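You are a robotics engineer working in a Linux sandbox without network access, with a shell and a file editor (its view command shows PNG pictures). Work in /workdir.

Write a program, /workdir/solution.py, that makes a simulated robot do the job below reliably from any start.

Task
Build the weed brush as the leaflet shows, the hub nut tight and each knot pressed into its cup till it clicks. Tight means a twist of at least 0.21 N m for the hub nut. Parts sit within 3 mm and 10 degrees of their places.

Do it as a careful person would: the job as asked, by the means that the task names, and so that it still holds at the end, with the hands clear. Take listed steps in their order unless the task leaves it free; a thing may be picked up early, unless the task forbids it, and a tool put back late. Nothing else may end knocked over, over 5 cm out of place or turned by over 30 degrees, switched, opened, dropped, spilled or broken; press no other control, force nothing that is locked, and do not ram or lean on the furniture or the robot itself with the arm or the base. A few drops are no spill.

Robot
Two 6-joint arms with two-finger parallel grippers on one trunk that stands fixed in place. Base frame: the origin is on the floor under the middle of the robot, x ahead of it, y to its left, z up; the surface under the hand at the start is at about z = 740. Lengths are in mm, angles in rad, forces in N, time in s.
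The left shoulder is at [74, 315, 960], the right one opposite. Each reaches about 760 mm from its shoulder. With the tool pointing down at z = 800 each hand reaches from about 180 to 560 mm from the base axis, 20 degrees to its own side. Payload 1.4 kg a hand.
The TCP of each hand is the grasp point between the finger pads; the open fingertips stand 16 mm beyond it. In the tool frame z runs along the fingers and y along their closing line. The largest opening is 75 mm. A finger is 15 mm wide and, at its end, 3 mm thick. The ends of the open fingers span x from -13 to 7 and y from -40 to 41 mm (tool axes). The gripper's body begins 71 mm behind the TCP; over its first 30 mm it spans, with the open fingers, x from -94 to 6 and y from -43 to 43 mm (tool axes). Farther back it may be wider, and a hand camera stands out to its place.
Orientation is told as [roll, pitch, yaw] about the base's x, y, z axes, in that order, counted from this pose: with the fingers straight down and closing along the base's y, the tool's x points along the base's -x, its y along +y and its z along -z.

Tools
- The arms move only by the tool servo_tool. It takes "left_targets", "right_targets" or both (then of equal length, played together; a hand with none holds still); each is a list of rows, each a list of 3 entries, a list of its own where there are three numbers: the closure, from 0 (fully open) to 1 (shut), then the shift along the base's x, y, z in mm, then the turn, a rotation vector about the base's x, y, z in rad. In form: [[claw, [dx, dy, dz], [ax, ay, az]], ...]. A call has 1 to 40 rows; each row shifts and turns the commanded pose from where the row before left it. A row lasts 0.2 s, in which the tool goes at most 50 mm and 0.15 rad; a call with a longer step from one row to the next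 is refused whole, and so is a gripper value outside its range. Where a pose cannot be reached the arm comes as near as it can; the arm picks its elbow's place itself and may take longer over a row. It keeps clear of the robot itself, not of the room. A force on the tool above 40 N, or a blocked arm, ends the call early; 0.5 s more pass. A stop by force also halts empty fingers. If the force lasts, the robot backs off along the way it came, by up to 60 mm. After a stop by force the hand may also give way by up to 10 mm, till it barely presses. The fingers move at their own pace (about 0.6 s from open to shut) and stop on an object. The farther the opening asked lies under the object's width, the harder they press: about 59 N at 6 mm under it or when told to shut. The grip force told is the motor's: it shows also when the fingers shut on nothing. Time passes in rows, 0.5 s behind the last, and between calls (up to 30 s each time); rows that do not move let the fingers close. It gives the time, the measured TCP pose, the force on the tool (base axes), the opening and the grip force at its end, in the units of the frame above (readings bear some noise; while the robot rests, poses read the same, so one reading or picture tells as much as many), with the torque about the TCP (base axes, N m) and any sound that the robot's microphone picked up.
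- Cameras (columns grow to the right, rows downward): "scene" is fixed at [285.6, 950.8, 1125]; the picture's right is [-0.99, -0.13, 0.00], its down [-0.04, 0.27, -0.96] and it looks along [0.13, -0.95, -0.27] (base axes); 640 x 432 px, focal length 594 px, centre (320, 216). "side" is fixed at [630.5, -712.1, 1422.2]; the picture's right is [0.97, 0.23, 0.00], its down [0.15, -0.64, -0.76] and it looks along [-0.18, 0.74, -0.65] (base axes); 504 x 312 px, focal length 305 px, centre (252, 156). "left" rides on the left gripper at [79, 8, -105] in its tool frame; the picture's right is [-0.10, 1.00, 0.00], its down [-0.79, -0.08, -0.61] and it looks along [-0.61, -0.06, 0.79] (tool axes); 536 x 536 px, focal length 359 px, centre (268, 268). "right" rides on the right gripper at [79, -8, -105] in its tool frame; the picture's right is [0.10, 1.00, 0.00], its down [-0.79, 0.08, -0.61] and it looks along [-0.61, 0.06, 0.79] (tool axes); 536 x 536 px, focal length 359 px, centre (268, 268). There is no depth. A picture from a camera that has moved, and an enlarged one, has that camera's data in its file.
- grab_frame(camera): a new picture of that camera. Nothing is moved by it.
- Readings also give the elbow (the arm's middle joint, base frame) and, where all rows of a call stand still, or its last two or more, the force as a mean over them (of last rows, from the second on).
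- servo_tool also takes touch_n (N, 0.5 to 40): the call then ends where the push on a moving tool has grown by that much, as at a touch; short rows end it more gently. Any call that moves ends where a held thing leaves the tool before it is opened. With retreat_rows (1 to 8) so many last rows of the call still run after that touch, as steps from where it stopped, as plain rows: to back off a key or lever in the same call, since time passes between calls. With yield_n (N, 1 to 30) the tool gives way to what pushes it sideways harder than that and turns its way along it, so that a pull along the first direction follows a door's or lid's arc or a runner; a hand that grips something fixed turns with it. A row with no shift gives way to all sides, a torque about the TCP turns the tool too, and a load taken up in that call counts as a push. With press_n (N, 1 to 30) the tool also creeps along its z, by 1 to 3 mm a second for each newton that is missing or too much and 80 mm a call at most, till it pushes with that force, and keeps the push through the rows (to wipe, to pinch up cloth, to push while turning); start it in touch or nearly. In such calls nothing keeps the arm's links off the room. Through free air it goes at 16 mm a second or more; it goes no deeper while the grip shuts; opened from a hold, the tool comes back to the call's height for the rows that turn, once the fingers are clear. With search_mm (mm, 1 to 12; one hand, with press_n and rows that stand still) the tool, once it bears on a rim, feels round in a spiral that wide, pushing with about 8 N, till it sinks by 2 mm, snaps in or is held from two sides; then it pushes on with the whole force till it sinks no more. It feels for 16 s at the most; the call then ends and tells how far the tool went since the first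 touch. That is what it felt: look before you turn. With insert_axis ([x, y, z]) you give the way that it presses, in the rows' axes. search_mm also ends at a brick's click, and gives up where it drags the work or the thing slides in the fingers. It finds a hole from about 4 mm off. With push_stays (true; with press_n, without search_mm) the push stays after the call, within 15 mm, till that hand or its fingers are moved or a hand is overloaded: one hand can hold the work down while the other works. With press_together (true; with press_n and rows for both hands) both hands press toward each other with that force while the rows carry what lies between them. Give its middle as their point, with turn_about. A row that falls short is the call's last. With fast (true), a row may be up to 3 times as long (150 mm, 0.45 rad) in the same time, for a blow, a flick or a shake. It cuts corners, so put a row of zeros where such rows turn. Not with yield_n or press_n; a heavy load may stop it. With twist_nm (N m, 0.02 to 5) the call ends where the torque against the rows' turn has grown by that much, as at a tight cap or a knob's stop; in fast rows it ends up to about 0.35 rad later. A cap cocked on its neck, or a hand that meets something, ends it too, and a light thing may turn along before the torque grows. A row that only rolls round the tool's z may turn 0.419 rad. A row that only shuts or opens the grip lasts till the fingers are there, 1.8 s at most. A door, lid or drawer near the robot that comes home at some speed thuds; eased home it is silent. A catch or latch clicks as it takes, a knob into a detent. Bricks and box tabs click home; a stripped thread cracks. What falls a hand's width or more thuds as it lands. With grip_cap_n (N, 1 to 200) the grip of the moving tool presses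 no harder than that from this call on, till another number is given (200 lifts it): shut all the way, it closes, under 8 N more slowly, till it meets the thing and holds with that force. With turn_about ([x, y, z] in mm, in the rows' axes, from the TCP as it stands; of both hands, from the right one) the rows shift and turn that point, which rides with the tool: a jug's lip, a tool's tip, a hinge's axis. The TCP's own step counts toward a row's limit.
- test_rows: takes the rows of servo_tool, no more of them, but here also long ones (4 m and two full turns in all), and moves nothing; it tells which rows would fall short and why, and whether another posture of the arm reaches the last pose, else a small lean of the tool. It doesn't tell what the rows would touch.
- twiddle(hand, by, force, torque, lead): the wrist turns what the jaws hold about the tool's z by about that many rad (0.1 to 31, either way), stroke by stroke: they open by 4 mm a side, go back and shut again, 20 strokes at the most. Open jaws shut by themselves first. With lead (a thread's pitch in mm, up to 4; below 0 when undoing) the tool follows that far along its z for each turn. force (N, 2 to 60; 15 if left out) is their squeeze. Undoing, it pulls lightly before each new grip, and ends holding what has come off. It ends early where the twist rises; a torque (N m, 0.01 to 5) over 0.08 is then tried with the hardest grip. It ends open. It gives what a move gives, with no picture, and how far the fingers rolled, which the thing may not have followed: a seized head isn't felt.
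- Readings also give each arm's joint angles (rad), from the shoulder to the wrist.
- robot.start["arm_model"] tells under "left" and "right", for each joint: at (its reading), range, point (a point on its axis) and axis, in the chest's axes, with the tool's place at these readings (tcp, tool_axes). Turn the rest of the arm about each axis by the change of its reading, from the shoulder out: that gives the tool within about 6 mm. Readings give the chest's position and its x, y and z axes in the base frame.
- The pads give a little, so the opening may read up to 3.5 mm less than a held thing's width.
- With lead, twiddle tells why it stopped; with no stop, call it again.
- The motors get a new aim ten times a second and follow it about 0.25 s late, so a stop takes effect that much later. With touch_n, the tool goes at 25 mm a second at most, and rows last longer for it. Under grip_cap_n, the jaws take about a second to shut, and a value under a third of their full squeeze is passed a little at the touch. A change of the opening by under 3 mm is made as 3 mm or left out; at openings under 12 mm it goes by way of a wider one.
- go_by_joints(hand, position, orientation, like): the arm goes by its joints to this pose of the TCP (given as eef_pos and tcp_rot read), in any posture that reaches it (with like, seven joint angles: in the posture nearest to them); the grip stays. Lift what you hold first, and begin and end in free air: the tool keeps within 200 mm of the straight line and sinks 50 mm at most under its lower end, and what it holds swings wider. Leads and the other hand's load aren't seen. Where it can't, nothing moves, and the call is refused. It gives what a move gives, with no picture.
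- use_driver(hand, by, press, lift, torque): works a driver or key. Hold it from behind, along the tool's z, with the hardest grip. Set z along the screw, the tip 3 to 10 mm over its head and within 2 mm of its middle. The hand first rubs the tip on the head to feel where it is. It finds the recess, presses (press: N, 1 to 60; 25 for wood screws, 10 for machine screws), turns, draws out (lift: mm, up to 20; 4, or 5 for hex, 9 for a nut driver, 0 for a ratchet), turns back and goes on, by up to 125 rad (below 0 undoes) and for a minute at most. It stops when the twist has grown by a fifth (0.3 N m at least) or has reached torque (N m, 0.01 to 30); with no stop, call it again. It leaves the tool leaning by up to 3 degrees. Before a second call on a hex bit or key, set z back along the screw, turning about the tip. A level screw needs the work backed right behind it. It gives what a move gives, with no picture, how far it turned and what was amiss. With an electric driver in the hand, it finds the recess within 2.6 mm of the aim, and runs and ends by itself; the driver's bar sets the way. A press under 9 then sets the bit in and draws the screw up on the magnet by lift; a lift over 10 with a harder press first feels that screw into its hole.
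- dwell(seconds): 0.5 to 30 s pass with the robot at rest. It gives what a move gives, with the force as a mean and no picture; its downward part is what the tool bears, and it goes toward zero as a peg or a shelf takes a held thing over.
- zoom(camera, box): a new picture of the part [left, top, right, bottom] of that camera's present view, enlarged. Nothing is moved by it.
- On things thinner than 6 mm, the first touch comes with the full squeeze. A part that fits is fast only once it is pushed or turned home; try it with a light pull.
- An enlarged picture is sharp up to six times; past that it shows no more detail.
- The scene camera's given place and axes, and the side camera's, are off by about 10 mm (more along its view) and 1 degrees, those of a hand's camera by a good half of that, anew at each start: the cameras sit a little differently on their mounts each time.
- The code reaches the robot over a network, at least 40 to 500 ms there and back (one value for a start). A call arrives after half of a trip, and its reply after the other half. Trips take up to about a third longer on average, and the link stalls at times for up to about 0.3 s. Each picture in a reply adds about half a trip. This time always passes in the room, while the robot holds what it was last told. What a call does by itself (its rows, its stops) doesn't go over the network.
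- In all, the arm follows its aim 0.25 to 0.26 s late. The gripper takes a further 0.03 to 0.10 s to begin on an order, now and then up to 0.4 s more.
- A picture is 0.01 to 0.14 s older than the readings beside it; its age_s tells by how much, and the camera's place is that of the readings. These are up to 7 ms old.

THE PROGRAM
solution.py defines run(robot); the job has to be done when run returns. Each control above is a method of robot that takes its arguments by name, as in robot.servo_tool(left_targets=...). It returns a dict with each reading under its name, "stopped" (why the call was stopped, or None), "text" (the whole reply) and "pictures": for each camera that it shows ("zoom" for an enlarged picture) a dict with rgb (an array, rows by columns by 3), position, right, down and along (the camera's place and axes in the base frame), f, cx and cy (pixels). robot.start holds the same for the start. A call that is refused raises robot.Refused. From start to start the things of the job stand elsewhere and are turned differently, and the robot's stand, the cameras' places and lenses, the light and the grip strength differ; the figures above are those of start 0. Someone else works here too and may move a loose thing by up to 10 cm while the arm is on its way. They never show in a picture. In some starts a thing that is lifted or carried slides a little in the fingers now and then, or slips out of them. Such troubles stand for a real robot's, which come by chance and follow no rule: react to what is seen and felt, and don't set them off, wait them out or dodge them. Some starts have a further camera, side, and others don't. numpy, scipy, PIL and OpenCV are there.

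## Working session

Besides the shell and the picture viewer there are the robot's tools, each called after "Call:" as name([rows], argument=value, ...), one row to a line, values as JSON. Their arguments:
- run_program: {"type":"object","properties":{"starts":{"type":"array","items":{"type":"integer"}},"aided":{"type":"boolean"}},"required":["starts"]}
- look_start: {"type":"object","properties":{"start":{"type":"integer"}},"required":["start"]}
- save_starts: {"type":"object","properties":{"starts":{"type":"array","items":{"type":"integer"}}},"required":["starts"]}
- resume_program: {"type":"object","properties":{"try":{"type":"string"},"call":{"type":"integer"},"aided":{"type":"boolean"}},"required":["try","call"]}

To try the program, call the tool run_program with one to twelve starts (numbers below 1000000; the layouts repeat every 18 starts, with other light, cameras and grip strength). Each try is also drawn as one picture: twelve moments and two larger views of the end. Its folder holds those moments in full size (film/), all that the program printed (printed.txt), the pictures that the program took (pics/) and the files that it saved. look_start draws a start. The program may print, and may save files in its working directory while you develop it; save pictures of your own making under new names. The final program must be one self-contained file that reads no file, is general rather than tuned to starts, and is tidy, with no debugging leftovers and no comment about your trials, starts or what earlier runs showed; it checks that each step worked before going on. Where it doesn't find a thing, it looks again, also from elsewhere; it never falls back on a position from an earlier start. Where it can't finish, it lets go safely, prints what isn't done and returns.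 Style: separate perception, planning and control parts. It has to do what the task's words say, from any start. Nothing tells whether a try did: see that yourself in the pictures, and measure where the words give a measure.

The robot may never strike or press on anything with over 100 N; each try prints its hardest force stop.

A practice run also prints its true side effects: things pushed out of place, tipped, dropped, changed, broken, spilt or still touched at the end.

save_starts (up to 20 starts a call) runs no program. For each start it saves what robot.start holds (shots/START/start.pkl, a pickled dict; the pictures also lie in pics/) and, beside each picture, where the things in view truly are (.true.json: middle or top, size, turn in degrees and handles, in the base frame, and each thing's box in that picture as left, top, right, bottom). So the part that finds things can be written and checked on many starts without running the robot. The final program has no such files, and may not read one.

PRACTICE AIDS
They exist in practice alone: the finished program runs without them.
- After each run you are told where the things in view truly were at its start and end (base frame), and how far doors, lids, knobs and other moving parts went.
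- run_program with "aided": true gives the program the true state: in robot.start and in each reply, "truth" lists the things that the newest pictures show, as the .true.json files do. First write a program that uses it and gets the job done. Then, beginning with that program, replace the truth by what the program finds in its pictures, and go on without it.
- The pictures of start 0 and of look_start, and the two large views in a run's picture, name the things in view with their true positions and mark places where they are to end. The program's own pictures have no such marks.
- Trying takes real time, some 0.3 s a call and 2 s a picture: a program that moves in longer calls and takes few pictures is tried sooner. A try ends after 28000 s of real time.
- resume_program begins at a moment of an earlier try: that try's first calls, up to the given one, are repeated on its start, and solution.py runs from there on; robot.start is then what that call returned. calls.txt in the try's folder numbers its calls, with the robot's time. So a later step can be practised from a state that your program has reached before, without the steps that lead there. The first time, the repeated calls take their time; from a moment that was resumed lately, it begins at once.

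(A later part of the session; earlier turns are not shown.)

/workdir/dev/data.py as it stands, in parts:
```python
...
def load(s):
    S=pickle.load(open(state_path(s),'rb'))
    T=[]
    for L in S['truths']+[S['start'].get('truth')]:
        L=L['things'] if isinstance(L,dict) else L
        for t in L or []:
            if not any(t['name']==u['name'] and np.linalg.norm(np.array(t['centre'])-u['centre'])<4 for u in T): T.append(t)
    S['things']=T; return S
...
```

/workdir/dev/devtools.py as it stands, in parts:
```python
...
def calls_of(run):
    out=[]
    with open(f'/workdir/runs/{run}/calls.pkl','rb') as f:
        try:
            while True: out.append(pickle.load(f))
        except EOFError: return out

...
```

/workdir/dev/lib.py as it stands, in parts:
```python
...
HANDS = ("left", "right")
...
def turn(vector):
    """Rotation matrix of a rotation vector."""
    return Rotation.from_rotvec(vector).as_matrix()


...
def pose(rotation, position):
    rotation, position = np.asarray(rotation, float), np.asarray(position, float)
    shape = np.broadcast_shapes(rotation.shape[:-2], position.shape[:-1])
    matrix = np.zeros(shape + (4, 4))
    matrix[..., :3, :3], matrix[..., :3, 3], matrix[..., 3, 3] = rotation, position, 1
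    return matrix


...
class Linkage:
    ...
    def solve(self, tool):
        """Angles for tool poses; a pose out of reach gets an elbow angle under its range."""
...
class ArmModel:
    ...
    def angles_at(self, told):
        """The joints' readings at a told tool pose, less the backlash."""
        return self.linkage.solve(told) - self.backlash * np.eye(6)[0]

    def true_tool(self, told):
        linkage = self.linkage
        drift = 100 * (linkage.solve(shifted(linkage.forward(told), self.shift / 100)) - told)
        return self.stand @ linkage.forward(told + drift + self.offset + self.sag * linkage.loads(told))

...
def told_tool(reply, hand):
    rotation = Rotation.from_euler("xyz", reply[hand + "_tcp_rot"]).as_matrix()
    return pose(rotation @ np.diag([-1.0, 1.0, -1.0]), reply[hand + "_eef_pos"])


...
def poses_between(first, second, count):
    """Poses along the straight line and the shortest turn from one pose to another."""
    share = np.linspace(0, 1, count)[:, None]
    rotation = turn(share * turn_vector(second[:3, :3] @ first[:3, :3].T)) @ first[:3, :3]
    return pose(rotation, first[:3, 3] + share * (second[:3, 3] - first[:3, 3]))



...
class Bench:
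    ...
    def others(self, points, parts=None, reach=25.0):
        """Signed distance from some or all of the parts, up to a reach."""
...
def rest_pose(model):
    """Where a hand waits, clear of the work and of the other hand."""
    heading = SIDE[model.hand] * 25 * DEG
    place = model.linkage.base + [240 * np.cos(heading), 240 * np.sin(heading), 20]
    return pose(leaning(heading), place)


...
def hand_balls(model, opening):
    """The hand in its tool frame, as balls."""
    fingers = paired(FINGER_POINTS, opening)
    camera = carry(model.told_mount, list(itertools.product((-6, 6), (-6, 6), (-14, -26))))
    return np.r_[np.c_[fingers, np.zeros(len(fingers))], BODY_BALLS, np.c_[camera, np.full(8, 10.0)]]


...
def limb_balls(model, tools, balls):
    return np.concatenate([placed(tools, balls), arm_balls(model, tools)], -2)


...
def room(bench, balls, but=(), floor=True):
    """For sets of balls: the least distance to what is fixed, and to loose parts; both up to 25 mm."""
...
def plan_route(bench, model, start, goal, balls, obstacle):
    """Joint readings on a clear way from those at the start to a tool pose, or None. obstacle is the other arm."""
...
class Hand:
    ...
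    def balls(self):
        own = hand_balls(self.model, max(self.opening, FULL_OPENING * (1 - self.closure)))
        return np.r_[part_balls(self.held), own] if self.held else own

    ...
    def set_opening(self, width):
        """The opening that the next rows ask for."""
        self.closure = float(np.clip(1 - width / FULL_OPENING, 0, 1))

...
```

```bash
cd /workdir && sed -n '1,75p;165,346p' src/20_view.py
```

```text
# ======================================================================================
# Perception: pictures, calibration on the fingers and the disc, and the parts
# ======================================================================================

class View:
    """A hand camera's picture, placed in the base frame through the arm's model."""

    def __init__(self, picture, model, opening):
        self.rgb = picture["rgb"]
        self.focal = picture["f"]
        self.centre = np.array([picture["cx"], picture["cy"]]) - 0.5
        self.size = np.array(self.rgb.shape[1::-1])
        self.model, self.opening = model, opening
        self.angles = model.angles_at(told_camera(picture) @ inverse(model.told_mount))
        self.place()

    def place(self, camera=None):
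        self.camera = self.model.true_tool(self.angles) @ self.model.mount if camera is None else camera
        self.tool = self.camera @ inverse(self.model.mount)
        self.eye = self.camera[:3, 3]

    def project(self, points, camera=None):
        camera = self.camera if camera is None else camera
        local = (np.asarray(points, float) - camera[:3, 3]) @ camera[:3, :3]
        return local[..., :2] / np.maximum(local[..., 2:], 1.0) * self.focal + self.centre

    def rays(self, pixels):
        flat = (np.asarray(pixels, float) - self.centre) / self.focal
        return unit(np.concatenate([flat, np.ones(flat.shape[:-1] + (1,))], -1) @ self.camera[:3, :3].T)

    def scale_at(self, point):
        """Pixels per mm at a point."""
        return self.focal / max((point - self.eye) @ self.camera[:3, 2], 1.0)

    def inside(self, pixels, border=1):
        return ((pixels > border) & (pixels < self.size - 1 - border)).all(-1)

    def logs(self, blur=0.0):
        """Logarithms of the colours, in which light and shade are mere offsets."""
        image = np.log(self.rgb.astype(np.float32) + 15)
        return cv2.GaussianBlur(image, (0, 0), blur) if blur else image

    def cover(self, bodies):
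        """Mask of the pixels that convex bodies, each given by its corners, cover."""
        mask = np.zeros(self.rgb.shape[:2], np.uint8)
        for corners in bodies:
            if ((corners - self.eye) @ self.camera[:3, 2]).min() > 5:
                outline = cv2.convexHull(np.clip(self.project(corners), -3e4, 3e4).astype(np.int32))
                cv2.fillConvexPoly(mask, outline, 1)
        return mask

    def own_hand(self, margin=1.0):
        """Mask of the pixels that this camera's own gripper covers."""
        return self.cover(gripper_bodies(self.tool, self.opening, margin))


def gripper_bodies(tool, opening, margin):
    """A gripper's body and fingers, each by its corners."""
    bodies = [np.array([[x, y, z] for x in (-96, 8) for y in (-50, 50) for z in (-66, -100)], float)]
    for sign, piece in itertools.product((1, -1), FINGER_PIECES):
        grown = piece + margin * np.sign(piece - piece.mean(0))
        bodies.append((grown + [0, opening / 2, 0]) * [1, sign, 1])
    return [carry(tool, body) for body in bodies]


def sample(image, pixels):
    """An image's values at sub-pixel places of any array shape."""
    flat = np.asarray(pixels, np.float32).reshape(-1, 2)
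    count = len(flat)
    flat = np.resize(flat, (-(-count // 1024), 1024, 2)) if count > 1024 else flat[None]
    values = cv2.remap(image, flat[..., 0], flat[..., 1], cv2.INTER_LINEAR, borderMode=cv2.BORDER_REPLICATE)
    return values.reshape((-1,) + image.shape[2:])[:count].reshape(np.shape(pixels)[:-1] + image.shape[2:])


# ---- the disc ------------------------------------------------------------------------

# Bands (inner radius, outer radius, weight) of the filters for a cup's rim and a rack's hole.
CUP_BANDS = [(9.0, 12.0, 1.0), (4.8, 7.2, -0.6), (13.3, 15.3, -0.4)]
HOLE_BANDS = [(8.3, 11.5, 1.0), (4.0, 7.0, -1.0)]


def ring_response(image, visible, step, bands=CUP_BANDS):
    """A ring filter over the visible pixels of a level picture, and how much of the ring is visible."""
    radius = np.linalg.norm(level_grid(np.zeros(3), 16, step), axis=-1)
    response, share = 0, 1
    for low, high, weight in bands:
        mask = ((radius > low) & (radius < high)).astype(np.float32)
        count = cv2.filter2D(visible, -1, mask, borderType=cv2.BORDER_CONSTANT)
        response = response + weight * cv2.filter2D(image * visible, -1, mask) / np.maximum(count, 1)
        share = np.minimum(share, count / mask.sum())
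    return response, share


def clean_hole(image, visible, step):
    """Level picture of how well an evenly dark spot of a hole's size stands in evenly light wood."""
    mean = [ring_response(image, visible, step, [(low, high, 1.0)])[0] for low, high, _ in HOLE_BANDS]
    square = ring_response(image ** 2, visible, step, [HOLE_BANDS[0]])[0]
    return mean[0] - mean[1] - 3 * np.sqrt(np.maximum(square - mean[0] ** 2, 0))


def is_orange(logs):
    return (logs[..., 0] - logs[..., 1] > 0.25) & (logs[..., 0] - logs[..., 2] > 0.4)


def fit_camera(view, points, pixels, sway=(5 * DEG, 50.0)):
    """The camera pose that brings points onto pixels, held near the present one by (rad, mm)."""
    pivot = view.tool[:3, 3]
    noise = 0.25 * np.array([view.scale_at(point) for point in points])[:, None]

    def misfit(x):
        apart = (view.project(points, nudged(view.camera, x, pivot)) - pixels) / noise
        apart = apart / (1 + (apart ** 2).sum(1, keepdims=True) / 4) ** 0.35
        return np.r_[apart.ravel(), x[:3] / sway[0], x[3:] / np.asarray(sway[1])]

    step = least_squares(misfit, np.zeros(6), x_scale=[0.005] * 3 + [1] * 3).x
    return nudged(view.camera, step, pivot)


def match_cup_pattern(spots):
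    """Pairs spots (complex numbers) with the cups; gives (cups, spots), or None."""
    cups = CUPS[:, 0] + 1j * CUPS[:, 1]
    best, guess = 0, None
    for i, j in itertools.permutations(range(len(spots)), 2):
        if not 38 < abs(spots[j] - spots[i]) < 78:
            continue
        for a, b in ((0, 1), (6, 7), (7, 8)):
            factor = (spots[j] - spots[i]) / (cups[b] - cups[a])
            middle = spots[i] - factor * cups[a]
            placed = middle + abs(factor) * np.exp(1j * wrap(np.angle(factor), np.pi / 3)) * cups
            score = np.exp(-(abs(placed[:, None] - spots).min(1) / 9) ** 2).sum()
            if score > best:
                best, guess = score, placed
    if guess is None:
        return None
    for tolerance in (12, 10, 8, 4):
        apart = abs(guess[:, None] - spots)
        paired = np.flatnonzero(apart.min(1) < tolerance)
        if len(paired) < 7:
            return None
        partners = apart.argmin(1)[paired]
        warp = cv2.findHomography(CUPS[paired, :2], np.c_[spots.real, spots.imag][partners], cv2.RANSAC, 4)[0]
        if warp is None:
            return None
        guess = cv2.perspectiveTransform(CUPS[None, :, :2], warp)[0] @ [1, 1j]
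    return (paired, partners) if len(paired) >= 10 else None


def find_disc(view, middle, half=260):
    """The disc's pose (at the cups' rims) as it appears near a place, and a camera pose to go with it."""
    grid = level_grid([middle[0], middle[1], BOARD_Z + CUP_TOP], half, 1.0)
    pixels = view.project(grid)
    image = sample(view.logs(), pixels)
    visible = (view.inside(pixels) & (sample(view.own_hand(3), pixels) == 0)).astype(np.float32)
    response, share = ring_response(image[..., 1], visible, 1.0)
    orange = cv2.blur(is_orange(image).astype(np.float32), (25, 25))
    found = peaks(response * (share > 0.9) * (orange > 0.25), 25, 0.08)[:28]
    places = grid[tuple(found.T)]
    match = match_cup_pattern(places[:, 0] + 1j * places[:, 1]) if len(found) >= 10 else None
    if match is None:
        return None
    cups, seen = CUPS[match[0]], places[match[1]]
    model, actual = cups[:, :2] @ [1, 1j], seen[:, :2] @ [1, 1j]
    heading = np.angle(np.vdot(model - model.mean(), actual - actual.mean()))
    disc = pose(about(2, heading), seen.mean(0) - about(2, heading) @ cups.mean(0))
    return disc, fit_camera(view, carry(disc, cups), view.project(seen))


def hole_maps(view, board, reach):
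    """For each rack hole, how well one shows at each shift within reach of its expected place."""
    green, hidden = view.logs(0.5)[..., 1], view.own_hand(2)
    maps = []
    for hole in carry(board, HOLES):
        spots = view.project(level_grid(hole, reach + 16, 1.0))
        visible = (view.inside(spots) & (sample(hidden, spots) == 0)).astype(np.float32)
        seen = cv2.erode(visible, np.ones((23, 23))) * (unit(view.eye - hole)[2] > 0.3)
        maps.append((np.clip(clean_hole(sample(green, spots), visible, 1.0), 0, 0.5) * seen)[16:-16, 16:-16])
    return np.array(maps)


def face_board(views, disc):
    """The board's pose: the disc's, turned by the sixth of a turn that puts the racks in their places."""
    boards = [disc @ pose(about(2, sixth * np.pi / 3), np.zeros(3)) for sixth in range(6)]
    return max(boards, key=lambda board: sum(hole_maps(view, board, 3).max((1, 2)).sum() for view in views))


def align_with_racks(view, board, reach=26):
    """Shifts a view's camera so that the racks' holes come roughly into their places."""
    total = cv2.GaussianBlur(cv2.dilate(hole_maps(view, board, reach).transpose(1, 2, 0), np.ones((3, 3))).sum(2), (0, 0), 1.5)
    row, column = np.unravel_index(total.argmax(), total.shape)
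    if total.max() > 0.5:
        view.place(shifted(view.camera, [reach - column, reach - row, 0]))


def sight_marks(view, places, hidden, reach, marks):
    """Indices and pixels of the cups and holes that show within reach of their expected places."""
    step = 0.4
    green = view.logs(0.5)[..., 1]
    span = int(reach / step)
    indices, pixels = [], []
    for index in marks:
        centre = places[index]
        if unit(view.eye - centre)[2] < 0.3 or not view.inside(view.project(centre), -10):
            continue
        grid = level_grid(centre, 16 + span * step, step)
        spots = view.project(grid)
        visible = (view.inside(spots) & (sample(hidden, spots) == 0)).astype(np.float32)
        if visible.mean() < 0.4:
            continue
        is_cup, image = index < len(CUPS), sample(green, spots)
        response, share = ring_response(image, visible, step, CUP_BANDS if is_cup else HOLE_BANDS)
        middle = len(grid) // 2
        window = np.s_[middle - span:middle + span + 1, middle - span:middle + span + 1]
        response = response[window]
        row, column = np.unravel_index(response.argmax(), response.shape)
        if not (0 < min(row, column) and max(row, column) < 2 * span):
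            continue
        clear = response.max() if is_cup else clean_hole(image, visible, step)[window][row, column]
        if clear > 0.1 and share[window][row, column] > (0.7 if is_cup else 0.95):
            shift = np.array([parabola_peak(response[row], column), parabola_peak(response[:, column], row), span])
            indices.append(index)
            pixels.append(view.project(centre + (shift - span) * step))
    return np.array(indices, int), np.array(pixels).reshape(-1, 2)


@dataclass
class Sighting:
    """Marks seen in one view, with the weights that allow for the arm model's own scatter."""
    view: View
    marks: np.ndarray
    pixels: np.ndarray
    weights: np.ndarray


def sight_board(view, board, reach=3.0, marks=range(len(MARKS)), least=4):
    """Sets a view's camera pose right by the board's marks; gives the Sighting, or None."""
    hidden, places = view.own_hand(2), carry(board, MARKS)
    for search in (reach, 2.5):
        found, pixels = sight_marks(view, places, hidden, search, marks)
        if len(found) < least:
            return None
        points = places[found]
        view.place(fit_camera(view, points, pixels, sway=(2 * DEG, 20.0)))
    scales = np.array([view.scale_at(point) for point in points])
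    good = np.linalg.norm(view.project(points) - pixels, axis=1) < 0.5 + 0.6 * scales
    if good.sum() < max(least, 0.6 * len(found)):
        return None
    points, base = points[good], view.project(points[good])
    scatter = np.diag([0.15 * DEG] * 3 + [0.5] * 3)
    effects = np.array([(view.project(points, nudged(view.camera, step, view.tool[:3, 3])) - base).ravel()
                        for step in scatter])
    covariance = effects.T @ effects + np.diag(np.repeat(0.2 + 0.15 * scales[good], 2) ** 2)
    return Sighting(view, found[good], pixels[good], np.linalg.inv(np.linalg.cholesky(covariance)))


def place_by_disc(view, disc):
    """Sets a view's camera pose right by the disc alone; tells whether that shows well enough."""
```

```bash
cd /workdir && sed -n '1,73p;183,515p' src/30_parts.py
```

```text
# ---- the parts: what a picture shows, and how well a part's pose explains it ----------

EDGE, STREAK, GRAIN, STEEL, BRASS = range(5)
FULL_CUE = (0.45, 0.6, 1.0, 0.5, 1.0)
CUE_STEPS = np.float32(8000)


class Cues:
    """What each pixel of a view tells: sharp edges, the bristles' grain and streaks, and the metals' colours."""

    def __init__(self, view, near):
        self.view, self.scale = view, max(view.scale_at(near), 2.0)
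        self.visible = (view.own_hand(1.5) == 0).astype(np.float32)
        logs = self.logs()
        red, green, blue = np.moveaxis(logs, -1, 0)
        light = logs.mean(-1)
        relief = self.shaped(light, cv2.MORPH_CLOSE, 3.2) - self.shaped(light, cv2.MORPH_OPEN, 3.2)
        noise = min(np.percentile(relief[self.visible > 0], 30), 0.03)
        relief = self.shaped(self.shaped(relief, cv2.MORPH_CLOSE, 1.5), cv2.MORPH_OPEN, 3.5)
        grain = np.clip((relief - 2 * noise) / (0.09 + 2 * noise), 0, 1)
        glare = self.shaped(self.shaped(np.clip((view.rgb.min(-1) - 236.0) / 12, 0, 1).astype(np.float32),
                                        cv2.MORPH_CLOSE, 1.5), cv2.MORPH_OPEN, 6.0)
        grain = np.maximum(grain, 0.9 * glare)
        tones = np.stack([light, 2 * (blue - red), 2 * (green - (red + blue) / 2)], -1)
        dx, dy = (cv2.Sobel(tones, -1, *order) * (self.scale / 8) for order in ((1, 0), (0, 1)))
        power, cosine, sine = dx ** 2 + dy ** 2 + 1e-9, dx ** 2 - dy ** 2, 2 * dx * dy
        sharp = self.shaped(np.sqrt(power.sum(-1)), cv2.MORPH_TOPHAT, 3.0)
        edge = sharp / (sharp + 0.08 + 3 * noise) * (1 - self.shaped(grain, cv2.MORPH_ERODE, 3.0)) / power.sum(-1)
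        streak = grain / (power[..., 0] + 0.001 * (1.01 - glare))
        steel = np.tanh((blue - red - cv2.GaussianBlur(blue - red, (0, 0), 9 * self.scale)) / 0.2)
        brass = np.clip((green - blue - 0.6 * (red - green) - 0.3) / 0.3, -1, 1)
        oriented = [cosine.sum(-1) * edge, sine.sum(-1) * edge, cosine[..., 0] * streak, sine[..., 0] * streak]
        self.layers = [(np.stack(layers, -1) * CUE_STEPS).astype(np.int16) for layers in (oriented, [grain, steel, brass])]
        self.blurred = {}

    def logs(self):
        return self.view.logs(max(0.22 * self.scale, 0.55))

    def shaped(self, image, operation, size):
        """A morphological operation with a disc so many mm wide."""
        disc = cv2.getStructuringElement(cv2.MORPH_ELLIPSE, (int(size * self.scale) | 1,) * 2)
        return cv2.morphologyEx(image, operation, disc)

    def at(self, pixels, blur):
        """The layers at pixels, blurred by so many mm, and whether the pixels show the scene."""
        step = max(int(blur * self.scale / 1.4), 1)
        if blur not in self.blurred:
            self.blurred[blur] = [cv2.GaussianBlur(image, (0, 0), blur * self.scale)[::step, ::step].copy()
                                  for image in self.layers]
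        return *(sample(image, pixels / step) / CUE_STEPS for image in self.blurred[blur]), self.shows(pixels)

    def shows(self, pixels):
        return sample(self.visible, pixels) * self.view.inside(pixels)

    def colours_at(self, points):
        pixels = self.view.project(points)
        return sample(self.logs(), pixels)[self.shows(pixels) > 0.5] if len(points) else points

    def behind(self, bodies):
        """These cues without what some bodies, each given by its corners, cover."""
        rest = copy.copy(self)
        rest.visible = self.visible * (self.view.cover(bodies) == 0)
        return rest

    def of(self, part, parts):
        """These cues without what stands between the camera and a part."""
        away = np.linalg.norm(part.middle - self.view.eye)
        return self.behind([other.surface(61) for other in parts if other is not part
                            and np.linalg.norm(other.at(0.8 * other.length) - self.view.eye) < away - 25])


def evidence(shape, feet, axes, cues, blur, buried=0.0):
    """For poses of a part: the sum of what speaks for each in some pictures, and the most that could have.

    The part is hidden from its foot up to the height buried.
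    """
    probes = PROBES[shape]
    total, most = np.zeros(len(feet)), np.zeros(len(feet))
    middles = feet + axes * OUTLINES[shape][-1, 0] / 2
    exposed = probes.points[:, 2] >= np.broadcast_to(buried, len(feet))[:, None]
    for cue in cues:
        view = cue.view
        rows = np.flatnonzero(view.inside(view.project(middles), -20 * cue.scale))
        if not len(rows):
            continue
        toward, axis = unit(view.eye - middles[rows]), axes[rows]
        sideways = unit(np.cross(toward, axis))
        frame = (np.stack([sideways, np.cross(axis, sideways), axis], 1) @ view.camera[:3, :3]).astype(np.float32)
        points = probes.points @ frame + ((feet[rows] - view.eye) @ view.camera[:3, :3]).astype(np.float32)[:, None]
        tangents = probes.tangents @ frame
        flat = points[..., :2] / np.maximum(points[..., 2:], 1)
        x, y = np.moveaxis(tangents[..., :2] - flat * tangents[..., 2:], -1, 0)
        oriented, plain, shown = cue.at(flat * view.focal + view.centre.astype(np.float32), blur)
        square = x ** 2 + y ** 2 + 1e-9
        cosine, sine = (y ** 2 - x ** 2) / square, -2 * x * y / square
        values = np.select([probes.cue == EDGE, probes.cue == STREAK, probes.cue == GRAIN, probes.cue == STEEL],
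                           [(oriented[..., 0] * cosine + oriented[..., 1] * sine) * (1 + blur),
                            oriented[..., 2] * cosine + oriented[..., 3] * sine, plain[..., 0], plain[..., 1]],
                           plain[..., 2])
        sharpness = np.clip((view.focal / points[:, :1, 2] - 1.1) / 0.7, 0.05, 1)
        weights = probes.seen((toward * axis).sum(1)) * shown * exposed[rows] * sharpness
        total[rows] += (weights * (values - probes.level)).sum(1)
        most[rows] += probes.contrast * weights @ (probes.ideal - probes.level)
    return total, most


def in_socket(bench, feet, axes):
    """Whether knots stand in a rack's hole or a cup."""
    apart = np.linalg.norm(feet[:, None, :2] - bench.marks[:, :2], axis=2).min(1)
    return (apart < 5) & (axes[:, 2] > 0.95)


def settled(bench, shape, feet, axes):
    """The poses of plain rest near given ones: standing on an end, or lying on what carries both halves."""
    length = OUTLINES[shape][-1, 0]
    middles = feet + axes * length / 2
    stations = np.linspace(-length / 2, length / 2, 10)
    flat = unit(axes * [1, 1, 0])
    lowest = bench.level(middles + stations[:, None, None] * flat).T + np.interp(stations + length / 2, *OUTLINES[shape].T)
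    first, second = np.array(list(itertools.product(range(5), range(5, 10)))).T
    slopes = (lowest[:, second] - lowest[:, first]) / (stations[second] - stations[first])
    heights = lowest[:, first] - slopes * stations[first]
    slope = np.clip(np.take_along_axis(slopes, heights.argmax(1)[:, None], 1), -0.6, 0.6)
    standing = abs(axes[:, 2:]) > 0.7
    axes = np.where(standing, np.sign(axes[:, 2:]) * UP, unit(flat + slope * UP))
    ground = bench.level(middles + 0.7 * OUTLINES[shape][0, 1] * ring(np.arange(0, 360, 60))[0][:, None]).max(0)
    if shape == "knot":
        ground = np.where(in_socket(bench, middles, axes) & (ground > BOARD_Z + 11), BOARD_Z, ground)
    middles[:, 2] = np.where(standing[:, 0], ground + length / 2, heights.max(1))
    return middles - axes * length / 2, axes


def restless(bench, shape, feet, axes):
    """A penalty for poses in which a part would float or lie inside the bench."""
    heights = np.linspace(0, OUTLINES[shape][-1, 0], 6)[:, None, None]
    down = axes * axes[:, 2:] - UP
    down /= np.maximum(np.linalg.norm(down, axis=1, keepdims=True), 0.2)
    gap = bench.support(feet + heights * axes + np.interp(heights, *OUTLINES[shape].T) * down).min(0)
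    if shape == "knot":
        perched = (axes[:, 2] > 0.7) & (feet[:, 2] > BOARD_Z + 6)
        gap = np.where(in_socket(bench, feet, axes), np.minimum(feet[:, 2] - BOARD_Z, 0), gap + 3 * perched)
    return np.minimum(0.05 * np.minimum(gap + 0.5, 0) ** 2, 3) + 0.8 * (1 - np.exp(-(np.maximum(gap - 0.5, 0) / 4) ** 2))


def climb(score, part, spread, rest=None, rounds=7, count=90):
    """A part's pose of the highest score near its present one, by sampling ever closer.

    spread is the first width in (mm, rad); rest turns any poses into those that are allowed.
    """
    random = np.random.default_rng(0)
    basis = np.array(across(part.axis))
    mean, root = np.zeros(5), np.diag([spread[0]] * 3 + [spread[1]] * 2)

    def poses(x):
        axes = unit(part.axis + x[:, 3:] @ basis)
        feet = part.middle - axes * part.length / 2 + x[:, :3]
        return rest(feet, axes) if rest else (feet, axes)

    for _ in range(rounds):
        steps = random.standard_normal((count // 2, 5)) @ root.T
        trials = mean + np.r_[steps, -steps]
        best = trials[np.argsort(-score(*poses(trials)))[:count // 7]]
        root = np.linalg.cholesky(0.75 * (best - mean).T @ (best - mean) / len(best) + 0.15 * root @ root.T)
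        mean = best.mean(0)
    feet, axes = poses(mean[None])
    return replace(part, foot=feet[0], axis=axes[0])


def showing(cues, point, border=-15):
    return [cue for cue in cues if cue.view.inside(cue.view.project(point), border * cue.scale)]


def resting_evidence(bench, shape, feet, axes, cues, blur):
    buried = (RACK_THICKNESS + 1) * in_socket(bench, feet, axes) if shape == "knot" else 0.0
    return evidence(shape, feet, axes, cues, blur, buried)


def resting_score(bench, shape, cues, blur):
    def score(feet, axes):
        total, most = resting_evidence(bench, shape, feet, axes, cues, blur)
        return total / np.sqrt(0.1 * most + 0.5) - restless(bench, shape, feet, axes)
    return score


def quality(bench, part, cues):
    """How clearly pictures show a resting part at its pose, from 0 to about 1."""
    total, most = resting_evidence(bench, part.shape, part.foot[None], part.axis[None], cues, 0.5)
    return total[0] / (most[0] + 0.5)


def refined(bench, part, cues, freely=False):
    """A part's pose, fitted to pictures from a first guess: one of plain rest, or freely any."""
    cues = showing(cues, part.middle, -35)
    rest = None if freely else functools.partial(settled, bench, part.shape)
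    for blur, spread in ((1.5, (2.0, 0.1)), (0.5, (0.8, 0.04))):
        part = climb(resting_score(bench, part.shape, cues, blur), part, spread, rest, 7 if freely else 4)
    return part


def level_spots(bench, step):
    """Points on the board and on the table round it."""
    x, y = np.meshgrid(np.arange(-236, 146, step), np.arange(-470, 471, step))
    spots = carry(bench.board, np.c_[x.ravel(), y.ravel(), np.zeros(x.size)])
    spots[:, 2] = bench.level(spots)
    return spots[(bench.surroundings(spots) > -12) & (np.linalg.norm(spots - bench.disc[:3, 3], axis=1) > 25)]


def spots_near(bench, point, radius):
    spots = level_spots(bench, 3.0)
    return spots[np.linalg.norm(spots[:, :2] - point[:2], axis=1) < radius]


def pooled(points, cues, layer, blur):
    """A plain layer's mean at points, over the views that show them."""
    total, count = np.zeros(len(points)), np.zeros(len(points))
    for cue in cues:
        _, plain, shown = cue.at(cue.view.project(points), blur)
        total += plain[:, layer] * shown
        count += shown
    return total / (count + 0.05)


def trial_poses(bench, shape, cues, spots):
    """Poses of plain rest at spots that are worth a closer look."""
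    if shape != "knot":
        if shape == "nut":
            spots = spots[pooled(spots + 18 * UP, cues, 2, 2.0) > -0.5]
        return spots, np.tile(UP, (len(spots), 1))
    holes = bench.marks[len(CUPS):] - RACK_THICKNESS * UP
    holes = holes[cdist(holes[:, :2], spots[:, :2]).min(1) < 5]
    standing = np.r_[holes, spots[pooled(spots + 56 * UP, cues, 0, 3.0) > 0.6]]
    heads = spots[::2][(pooled(spots[::2] + 10 * UP, cues, 0, 3.0) > 0.6) & (bench.others(spots[::2] + 10 * UP) > 0)]
    headings = ring(np.arange(0, 360, 15))[0]
    feet = np.r_[standing, (heads[:, None] - 45 * headings).reshape(-1, 3)]
    return feet, np.r_[np.tile(UP, (len(standing), 1)), np.tile(headings, (len(heads), 1))]


def overlap(first, second):
    """How deep two parts lie in each other."""
    return -min(a.distance(np.r_[b.surface(4.0, 16), b.at(np.linspace(0, b.length, 8))]).min()
                for a, b in ((first, second), (second, first)))


def find_parts(bench, shape, cues, spots, tries):
    """Rival poses of parts of a shape that pictures show at spots, and that the bench doesn't list."""
    feet, axes = trial_poses(bench, shape, cues, spots)
    if not len(feet):
        return []
    score = resting_score(bench, shape, cues, 1.5)
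    chunks = [settled(bench, shape, feet[rows], axes[rows]) for rows in np.array_split(range(len(feet)), len(feet) // 1000 + 1)]
    feet, axes = map(np.concatenate, zip(*chunks))
    scores = np.concatenate([score(*chunk) for chunk in chunks])
    middles = feet + axes * OUTLINES[shape][-1, 0] / 2
    scores[bench.others(middles) < 0] = 0
    found = []
    while scores.max() > 0.3 and len(found) < tries:
        best = scores.argmax()
        part = refined(bench, Part(shape, feet[best], axes[best]), cues)
        part.clearness = quality(bench, part, cues)
        found.append(part)
        scores[(np.linalg.norm(middles - middles[best], axis=1) < 14) & (axes @ axes[best] > 0.8)] = 0
        if part.clearness > 0.55:
            scores[part.distance(middles) < 3] = 0
    return [part for part in found if part.clearness > 0.28]


# Redness and lightness of the bristles against the wood, as logarithms.
TONES = {"white": (-0.2, -0.02), "brown": (0.3, -0.73), "black": (-0.33, -1.15)}


def note_colour(bench, knot, cues):
    """Adds what pictures show of a knot's colour to what was seen of it before."""
    bristles = knot.at(np.linspace(52 if knot.axis[2] > 0.7 else 38, 58, 5))[:, None] + 4 * ring(np.arange(0, 360, 60))[0]
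    wood = knot.middle + np.concatenate([radius * ring(np.arange(0, 360, 10))[0] for radius in (28, 40, 55, 75)])
    wood[:, 2] = bench.level(wood)
    wood = wood[(wood[:, 2] >= BOARD_Z) & (np.linalg.norm(wood - bench.disc[:3, 3], axis=1) > DISC_RADIUS + 8)]
    for cue in cues:
        own, reference = cue.colours_at(bristles.reshape(-1, 3)), cue.colours_at(wood)
        if len(own) > 25 and len(reference) > 15:
            red, green, blue = np.median(own, 0) - np.median(reference, 0)
            knot.tones += ((red - blue, (red + green + blue) / 3),)
    if knot.tones:
        tone = np.median(knot.tones, 0)
        knot.colour = min(TONES, key=lambda colour: np.linalg.norm((tone - TONES[colour]) / (0.14, 0.2)))


def hexagon_corner(hub, cues):
    """The direction of a corner of the hub's six-sided hole."""
    plane = np.array(across(hub.axis))
    angles = np.arange(0, 60, 0.5)
    outward, tangents = (directions[:, :2] @ plane for directions in ring(np.add.outer(angles, np.arange(30, 360, 60)).ravel()))
    sides = hub.at(hub.length) + outward * np.linspace(7, 10.5, 15)[:, None, None] + tangents * np.linspace(-3.2, 3.2, 7)[:, None, None, None]
    total = np.zeros(len(angles))
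    for cue in cues:
        light = cue.logs().mean(-1)
        inside, outside = (cue.view.project(sides + step * outward) for step in (-0.3, 0.3))
        change = (sample(light, outside) - sample(light, inside)) * cue.shows(outside)
        total += np.sqrt(abs(change.mean(0)).max(0)).reshape(len(angles), 6).sum(1)
    return ring([angles[ndimage.gaussian_filter1d(total, 4, mode="wrap").argmax()]])[0][0, :2] @ plane


def refit(bench, part, cues):
    """Fits a resting part anew: its pose, in which plain rest goes before any other, and its colour or its hexagon."""
    fit = refined(bench, part, cues)
    clearness = quality(bench, fit, cues)
    if clearness < 0.55:
        free = max((refined(bench, guess, cues, freely=True) for guess in (part, fit)), key=lambda pose: quality(bench, pose, cues))
        if 0.83 * quality(bench, free, cues) - 0.05 > clearness:
            fit, clearness = free, 0.9 * quality(bench, free, cues)
    part.foot, part.axis, part.clearness = fit.foot, fit.axis, clearness
    if part.shape == "knot":
        note_colour(bench, part, cues)
    if part.shape == "hub":
        part.corner = hexagon_corner(part, showing(cues, part.middle))


def review_patch(bench, views, spots, shapes):
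    """Checks the listed parts at some spots, and gives the rival poses of further ones."""
    cues = []
    for view in views:
        shown = spots[view.inside(view.project(spots), 10)]
        if len(shown) > 0.02 * len(spots):
            cues.append(Cues(view, shown.mean(0) + 10 * UP))
    for part in [part for part in bench.parts if not part.fitted and cdist([part.middle[:2]], spots[:, :2]).min() < 4]:
        clear = [cue.of(part, bench.parts) for cue in showing(cues, part.middle, 5)]
        if resting_evidence(bench, part.shape, part.foot[None], part.axis[None], clear, 0.5)[1][0] > 2.2:
            refit(bench, part, clear)
            if part.clearness < 0.33:
                bench.parts.remove(part)
    found = [part for shape in shapes for part in find_parts(bench, shape, cues, spots, 28 if shape == "knot" else 5)]
    found = without_rivals(found, bench.parts)
    for part in found:
        refit(bench, part, [cue.of(part, bench.parts + found) for cue in showing(cues, part.middle, -35)])
    return found


def without_rivals(parts, listed):
    """The clearest of some parts that lie neither in each other nor in listed ones."""
    kept = []
    for part in sorted(parts, key=lambda part: -part.clearness):
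        if all(overlap(part, other) < 5.5 for other in kept + listed if np.linalg.norm(part.middle - other.middle) < 70):
            kept.append(part)
    return kept


def review(bench, views, spots):
    """Brings the bench's list of loose parts up to date with what pictures show of some spots."""
    shapes = [shape for shape in COUNTS if shape == "knot" or not bench.listed(shape)]
    patches = np.array_split(spots, len(spots) // 5000 + 1)
    found = [part for patch in patches for part in review_patch(bench, views, patch, shapes)]
    for part in without_rivals(found, bench.parts):
        missing = COUNTS[part.shape] - len(bench.listed(part.shape))
        if part.clearness > 0.3 if missing > 0 else part.shape == "knot" and part.clearness > 0.5:
            bench.parts.append(part)


# ---- what a hand holds, and where it is to go -----------------------------------------

def seen_in_hand(guess, pivot, cues):
    """A held part's pose from pictures, and how clearly it shows there.

    A single picture hardly tells depth, so then the part slides along its axis only if it shows badly otherwise.
    """
    def score(blur, hold):
        def at(feet, axes):
            shift = feet + pivot * axes - guess.at(pivot)
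            astray = np.log1p((shift ** 2).sum(1) / 1.5 ** 2) + np.log1p(((axes - guess.axis) ** 2).sum(1) / (3 * DEG) ** 2)
            return evidence(guess.shape, feet, axes, cues, blur)[0] - 0.12 * astray - hold * (shift @ guess.axis) ** 2
        return at

    fits = []
    near = (0.5, 0.0, [(1.5, (2.0, 0.04))]) if len(cues) == 1 else (0.01, 0.0, [(3.0, (3.5, 0.05)), (1.5, (1.5, 0.04))])
    for hold, handicap, stages in (near, (0.0, 0.1, [(3.0, (6.0, 0.2)), (1.5, (2.0, 0.06))])):
        fit = guess
        for blur, spread in stages + [(0.5, (0.8, 0.02)), (0.3, (0.4, 0.01))]:
            fit = climb(score(blur, hold), fit, spread)
        total, most = evidence(fit.shape, fit.foot[None], fit.axis[None], cues, 0.5)
        fits.append((fit, total[0] / (most[0] + 0.5) - handicap))
        if fits[-1][1] > 0.55:
            break
    return max(fits, key=lambda entry: entry[1])


def disc_motion(view, bench, hiding, reach):
    """The motion that takes the disc from where the bench lists it to where a picture shows its cups, or None.

    hiding are further bodies in the way, each given by its corners.
    """
    hidden = view.own_hand(2) | view.cover([part.surface(61) for part in bench.parts] + hiding)
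    places, middle = bench.marks, bench.disc[:3, 3]
    found, pixels = sight_marks(view, places, hidden, reach, range(len(CUPS)))
    if not len(found):
        return None
    rays = view.rays(pixels)
    seen = view.eye + rays * (middle[2] - view.eye[2]) / rays[:, 2:]
    noise = 0.2 + 0.6 / np.array([[view.scale_at(point)] for point in seen])

    def motion(x):
        return nudged(np.eye(4), np.array([0, 0, x[2] / 100, x[0], x[1], 0]), middle)

    def misfit(x):
        return np.r_[((carry(motion(x), places[found]) - seen) / noise)[:, :2].ravel(), x / (0.4 * reach)]

    return motion(least_squares(misfit, np.zeros(3), loss="soft_l1").x)
```

```bash
cd /workdir && cat tmp/show.sh; grep -nE "^(!!!|=====|PICK)|  disc" runs/029_start38/out.txt | cut -c1-170 | awk 'NR>=1' | grep -B14 -A3 -m1 "disc None"; ls runs/029_start38/*.pkl
```

```text
#!/bin/bash
# show.sh run from to
sed -n "$2,$3p" /workdir/runs/$1/out.txt | sed -e 's/the commanded pose is now the measured one//; s/stopped in row/STOP/; s/(the readings are from after the stop)//; s/  */ /g' | cut -c1-${4:-190}
409:===== 7 press in white knot 4
410:PICK left white knot [325.51 141.15 758.75] [ 0.23 -0.97  0.09] seat 11.5 angle 85 open 22.0 cost 1.0
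435:!!! the right hand was stopped: it cannot go as far ['hand_over', 'close_in', 'slide_round', 'line', 'trace', 'follow', 'play']
449:PICK right white knot [ 340.88 -129.78  762.6 ] [0.7  0.71 0.09] seat 11.5 angle 85 open 26.0 cost 0.0
488:  disc (array([455.6, -21.5]), -0.02) []
489:  disc (array([453.7, -22.1]), -0.08) []
503:===== 8 press in white knot 5
504:PICK right white knot [ 401.66 -364.71  758.75] [ 0.97 -0.22  0.09] seat 52.0 angle 125 open 36.5 cost 0.9
560:  disc (array([454.8, -21.5]), -0.05) []
561:  disc (array([453.8, -20.9]), 0.15) []
575:===== 9 press in white knot 6
576:PICK right white knot [394.66 138.63 758.75] [ 0.99 -0.13  0.09] seat 11.5 angle 110 open 19.0 cost 3.8
592:!!! the right hand did not get hold of the white knot ['_run_code', '<module>', 'run', 'whole', 'go_on', 'persist', 'fit_knot', 'pick']
597:PICK left white knot [392.25 136.22 758.75] [ 0.98 -0.18  0.09] seat 11.5 angle 85 open 19.0 cost 2.5
638:  disc None []
639:  disc None []
651:  disc None []
652:  disc None []
runs/029_start38/calls.pkl
runs/029_start38/job_121.pkl
runs/029_start38/job_184.pkl
runs/029_start38/job_187.pkl
runs/029_start38/job_216.pkl
runs/029_start38/job_245.pkl
runs/029_start38/job_274.pkl
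runs/029_start38/job_328.pkl
runs/029_start38/job_368.pkl
runs/029_start38/job_77.pkl
runs/029_start38/job_98.pkl
```

```bash
cd /workdir && tmp/show.sh 029_start38 575 597 200; cat > tmp/d38.py <<'E'
from devtools import *
job=pickle.load(open('runs/029_start38/job_368.pkl','rb')); b=job.bench
C={c[0]:c for c in calls_of('029_start38')}
m=job.models['right']
for n in range(369,380):
    if C[n][1]!='servo_tool': continue
    r=C[n][3]; T=m.true_tool(m.angles_at(told_tool(r,'right'))); balls=hand_balls(m,r['right_grip_width']); L=limb_balls(m,T,balls)
    d=b.others(L[:,:3],[p for p in b.parts if p.fitted],75)-L[:,3]; i=d.argmin()
    print(n,T[:3,3].round(),T[:3,2],'gap',d[i].round(1),'ball',(balls[i] if i<len(balls) else 'arm'),r['right_wrist_force'])
E
./py tmp/d38.py
```

```text
===== 9 press in white knot 6
PICK right white knot [394.66 138.63 758.75] [ 0.99 -0.13 0.09] seat 11.5 angle 110 open 19.0 cost 3.8
 #369 t=813.6 l[11] p=[278.7, 397.3, 980.4] F=[-0.7, -0.7, -0.5] Mz=-0.01 w=74.5 
 #370 t=817.3 r[15] p=[342.1, 86.1, 799.1] F=[-0.3, 0.0, 1.2] Mz=-0.01 w=34.2 
 #371 zoom right
 seen white knot [392.25 136.22 758.75] ax=[ 0.98 -0.18 0.09] tilt=84.8 | ERR [-3.6 -1.8 -0.6] tilt=85 yaw=100.0 white knot q 0.92 open 22.0 cost 3.5
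 #372 t=819.4 r[4] p=[354.6, 114.5, 784.5] F=[0.2, -0.6, 1.5] Mz=0.03 w=22.1 
 off [-1. 0.9 2. ] 0.7 elbow 124
 #373 t=820.6 r[3] p=[360.7, 121.0, 776.9] F=[-0.4, -1.3, 0.0] Mz=0.0 w=22.1 
 off [-0.1 0.5 -0.7] 0.2 elbow 122
 #374 t=822.1 r[4] p=[370.4, 132.9, 768.8] F=[0.1, -0.5, 0.2] Mz=0.03 w=22.1 
 off [ 0.2 -0.1 0.1] 0.1 elbow 117
 #375 t=823.4 r[2] p=[372.4, 131.7, 769.7] F=[-0.2, -1.5, 1.1] Mz=-0.03 w=0.0 
 take False 0.0 part in tool [ 2.06 -6.79 13.55] [-0.94 0. 0.34]
 #376 t=824.6 r[2] p=[372.2, 132.5, 768.7] F=[0.4, -0.4, 0.8] Mz=0.04 w=22.0 
 #377 t=826.2 r[5] p=[336.5, 85.9, 799.2] F=[0.4, 2.5, -1.8] Mz=-0.01 w=22.0 
 off [-1. -1.1 -1.6] 0.2 elbow 133
!!! the right hand did not get hold of the white knot ['_run_code', '<module>', 'run', 'whole', 'go_on', 'persist', 'fit_knot', 'pick']
Trouble: the right hand did not get hold of the white knot.
 #378 t=827.3 r[2] p=[336.2, 85.6, 799.3] F=[0.1, 0.3, -1.1] Mz=-0.04 w=22.0 
 #379 t=828.8 r[4] p=[313.9, 55.3, 823.2] F=[1.2, 1.5, -1.6] Mz=0.01 w=22.0 
 off [1.3 0.7 1.5] 0.3 elbow 143
PICK left white knot [392.25 136.22 758.75] [ 0.98 -0.18 0.09] seat 11.5 angle 85 open 19.0 cost 2.5
369 [385. -62. 856.] [ 0.4   0.25 -0.88] gap 24.0 ball [ 0.5 17.1 16.   0. ] [1.0, 0.2, -0.3]
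370 [340.  87. 800.] [ 0.5   0.7  -0.51] gap 20.0 ball [-81. -30. -86.  20.] [-0.3, 0.0, 1.2]
372 [352. 115. 785.] [ 0.52  0.69 -0.5 ] gap 25.0 ball arm [0.2, -0.6, 1.5]
373 [358. 122. 777.] [ 0.52  0.69 -0.5 ] gap 25.0 ball arm [-0.4, -1.3, 0.0]
374 [368. 134. 769.] [ 0.52  0.68 -0.51] gap 25.0 ball arm [0.1, -0.5, 0.2]
375 [370. 132. 770.] [ 0.53  0.68 -0.51] gap 25.0 ball arm [-0.2, -1.5, 1.1]
376 [370. 133. 769.] [ 0.52  0.68 -0.51] gap 25.0 ball arm [0.4, -0.4, 0.8]
377 [334.  87. 800.] [ 0.53  0.68 -0.51] gap 25.0 ball arm [0.4, 2.5, -1.8]
378 [334.  87. 800.] [ 0.53  0.68 -0.51] gap 25.0 ball arm [0.1, 0.3, -1.1]
379 [312.  57. 825.] [ 0.53  0.68 -0.5 ] gap 25.0 ball arm [1.2, 1.5, -1.6]
```

```bash
cd /workdir && cat > tmp/d38.py <<'E'
from devtools import *
job=pickle.load(open('runs/029_start38/job_368.pkl','rb')); b=job.bench
C={c[0]:c for c in calls_of('029_start38')}
for n in range(358,412):
    r=C[n][3]
    if 'truth' in r and r['truth']:
        T=r['truth']['things'] if isinstance(r['truth'],dict) else r['truth']
        if C[n][1]=='zoom': print(n,'truth',[(t['name'][:5],t['centre'],t.get('yaw')) for t in T if abs(t['centre'][2]-790)<1.5 or 'hub' in t['name']][:4])
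    if C[n][1]!='servo_tool': continue
    for h in HANDS:
        if h+'_targets' not in C[n][2]: continue
        m=job.models[h]; told=told_tool(r,h)
        # replay rows backwards
        Ts=[told]
        for _,s,a in C[n][2][h+'_targets'][::-1]: Ts.append(pose(turn(-np.array(a))@Ts[-1][:3,:3],Ts[-1][:3,3]-s))
        Ts=np.concatenate([poses_between(p,q,4) for p,q in zip(Ts,Ts[1:])])
        T=m.true_tool(m.linkage.solve(Ts)); balls=hand_balls(m,r[h+'_grip_width']); L=limb_balls(m,T,balls)
        d=b.others(L[...,:3],[p for p in b.parts if p.fitted],75)-L[...,3]; k,i=np.unravel_index(d.argmin(),d.shape)
        if d.min()<20: print(n,h,T[k,:3,3].round(),T[k,:3,2],'gap',d.min().round(1),'ball',(balls[i] if i<len(balls) else 'arm'),r[h+'_wrist_force'])
E
./py tmp/d38.py | cut -c1-230
```

```text
358 right [403. -51. 844.] [ 0.42  0.27 -0.87] gap 6.0 ball [ 6.  11.6 16.   0. ] [-0.8, 0.0, 0.9]
360 truth [('drive', [455.0, -22.0, 766.0], -91.0), ('hub n', [455.0, -22.0, 784.0], 169.0), ('white', [455.0, 34.0, 790.0], -166.0), ('white', [455.0, -78.0, 790.0], 51.0)]
361 truth [('drive', [455.0, -22.0, 766.0], -91.0), ('hub n', [455.0, -22.0, 784.0], 169.0), ('white', [455.0, 34.0, 790.0], -166.0), ('white', [455.0, -78.0, 790.0], 51.0)]
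362 right [404. -48. 837.] [ 0.4   0.26 -0.88] gap 0.0 ball [  6.  -11.6  16.    0. ] [-0.5, -1.1, -0.6]
363 right [404. -49. 829.] [ 0.4   0.26 -0.88] gap -2.0 ball [  6.   -11.72  11.     0.  ] [0.0, 0.0, -0.1]
364 right [406. -48. 822.] [ 0.41  0.26 -0.88] gap -1.0 ball [  6.   -11.72  11.     0.  ] [0.3, -0.3, 6.0]
365 right [403. -50. 817.] [ 0.4   0.25 -0.88] gap -1.0 ball [ -2.27 -12.02  -2.     0.  ] [-1.4, -1.3, 19.0]
366 right [402. -50. 816.] [ 0.39  0.25 -0.88] gap -1.0 ball [ -2.27 -12.02  -2.     0.  ] [1.1, 0.1, -0.9]
367 right [405. -49. 819.] [ 0.41  0.26 -0.88] gap 4.0 ball [ -2.27 -17.52  -2.     0.  ] [0.0, 0.1, -0.5]
368 right [394. -56. 835.] [ 0.4   0.25 -0.88] gap 4.0 ball [ -5.  -17.1  16.    0. ] [0.7, 0.2, -0.6]
371 truth [('drive', [455.0, -22.0, 766.0], -91.0), ('hub n', [455.0, -21.0, 784.0], 169.0), ('white', [455.0, 35.0, 790.0], -166.0), ('white', [455.0, -77.0, 790.0], 51.0)]
380 right [402. -40. 821.] [ 0.59  0.42 -0.69] gap -8.0 ball [ -1.42 -14.92  11.     0.  ] [1.5, -0.1, 0.1]
382 truth [('drive', [456.0, -22.0, 766.0], -77.0), ('hub n', [456.0, -21.0, 784.0], -177.0), ('white', [443.0, 33.0, 790.0], -152.0), ('white', [469.0, -76.0, 790.0], 65.0)]
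384 truth [('drive', [456.0, -22.0, 766.0], -77.0), ('hub n', [456.0, -21.0, 784.0], -177.0), ('white', [443.0, 33.0, 790.0], -152.0), ('white', [469.0, -76.0, 790.0], 65.0)]
385 left [378. 130. 794.] [ 0.03  0.5  -0.86] gap 15.0 ball [-81. -30. -86.  20.] [0.4, -0.2, 0.7]
386 left [378. 136. 783.] [ 0.03  0.5  -0.87] gap 7.0 ball [-81. -30. -86.  20.] [1.1, -1.6, 0.4]
387 left [380. 144. 772.] [ 0.04  0.49 -0.87] gap 7.0 ball [-81. -30. -86.  20.] [0.7, 0.2, 0.6]
388 left [381. 145. 771.] [ 0.03  0.5  -0.87] gap 7.0 ball [-81. -30. -86.  20.] [2.4, -4.3, 1.2]
389 left [381. 143. 770.] [ 0.03  0.49 -0.87] gap 6.0 ball [-81. -30. -86.  20.] [0.2, -0.8, 0.3]
390 left [380. 145. 765.] [ 0.03  0.5  -0.87] gap 6.0 ball [-81. -30. -86.  20.] [0.7, 0.9, -0.7]
393 truth [('drive', [456.0, -22.0, 766.0], -77.0), ('hub n', [456.0, -21.0, 784.0], -177.0), ('white', [443.0, 33.0, 790.0], -152.0), ('white', [469.0, -76.0, 790.0], 65.0)]
403 truth [('drive', [456.0, -22.0, 766.0], -77.0), ('hub n', [456.0, -21.0, 784.0], -177.0), ('white', [443.0, 33.0, 790.0], -152.0), ('white', [469.0, -76.0, 790.0], 65.0)]
404 truth [('drive', [456.0, -22.0, 766.0], -77.0), ('hub n', [456.0, -21.0, 784.0], -177.0), ('white', [443.0, 33.0, 790.0], -152.0), ('white', [469.0, -76.0, 790.0], 65.0)]
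408 right [397.   0. 806.] [ 0.12  0.11 -0.99] gap 15.0 ball [  6.   -21.98 -19.     0.  ] [-0.9, 0.2, 0.4]
409 truth [('drive', [456.0, -22.0, 766.0], -77.0), ('hub n', [456.0, -21.0, 784.0], -177.0), ('white', [443.0, 33.0, 790.0], -152.0), ('white', [469.0, -76.0, 790.0], 65.0)]
410 truth [('drive', [456.0, -22.0, 766.0], -77.0), ('hub n', [456.0, -21.0, 784.0], -177.0), ('white', [443.0, 33.0, 790.0], -152.0), ('white', [469.0, -76.0, 790.0], 65.0)]
```

```bash
cd /workdir && tmp/show.sh 029_start38 597 603 200; cat > tmp/d38.py <<'E'
from devtools import *
job=pickle.load(open('runs/029_start38/job_368.pkl','rb')); b=job.bench
C={c[0]:c for c in calls_of('029_start38')}
job.rig.reply=C[379][3]; h=job.hands['right']; h.set_opening(22); m=h.model
path=plan_route(b,m,h.angles,rest_pose(m),h.balls,job.hands['left'].limb)
T=m.true_tool(path); L=limb_balls(m,T,h.balls); print(np.c_[T[:,:3,3],np.min(room(b,L),0)][:30:2].round())
rows=C[380][2]['right_targets']; print((told_tool(C[379][3],'right')[:3,3]+np.cumsum([r[1] for r in rows],0)).round()); print(C[380][3]['right_eef_pos'])
E
./py tmp/d38.py | cut -c1-230
```

```text
PICK left white knot [392.25 136.22 758.75] [ 0.98 -0.18 0.09] seat 11.5 angle 85 open 19.0 cost 2.5
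 #380 t=833.7 r[17] p=[278.6, -396.7, 981.5] F=[1.5, -0.1, 0.1] Mz=-0.05 w=22.0 
 #381 t=837.0 l[13] p=[377.5, 169.4, 853.6] F=[-0.7, 0.1, 0.5] Mz=0.02 w=35.5 
 #382 zoom left
 #383 t=839.7 l[9] p=[370.5, 135.4, 832.9] F=[-0.7, 0.8, 0.1] Mz=-0.05 w=35.5 
 #384 zoom left
 seen white knot [399.84 147.1 758.75] ax=[ 0.99 -0.09 0.09] tilt=84.8 | ERR [ 0. 0.1 -0.6] tilt=85 yaw=105.0 white knot q 0.81 open 26.0 cost 12.4
[[ 312.   57.  825.  -18.]
 [ 331.   42.  822.    1.]
 [ 350.   25.  820.   18.]
 [ 366.    7.  819.   18.]
 [ 381.  -13.  818.    2.]
 [ 395.  -34.  819.   -9.]
 [ 406.  -56.  821.   -2.]
 [ 415.  -78.  823.    4.]
 [ 422. -102.  826.    7.]
 [ 427. -126.  831.   23.]
 [ 430. -150.  836.   25.]
 [ 430. -174.  842.   25.]
 [ 429. -198.  849.   25.]
 [ 425. -221.  856.   25.]
 [ 419. -244.  865.   25.]]
[[ 331.   45.  822.]
 [ 359.   19.  818.]
 [ 383.  -11.  817.]
 [ 403.  -43.  818.]
 [ 418.  -78.  821.]
 [ 428. -115.  827.]
 [ 432. -152.  834.]
 [ 431. -190.  844.]
 [ 426. -226.  856.]
 [ 415. -261.  870.]
 [ 399. -294.  886.]
 [ 379. -323.  903.]
 [ 356. -348.  922.]
 [ 330. -370.  942.]
 [ 305. -386.  961.]
 [ 287. -394.  974.]
 [ 278. -398.  981.]]
[278.6, -396.7, 981.5]
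```

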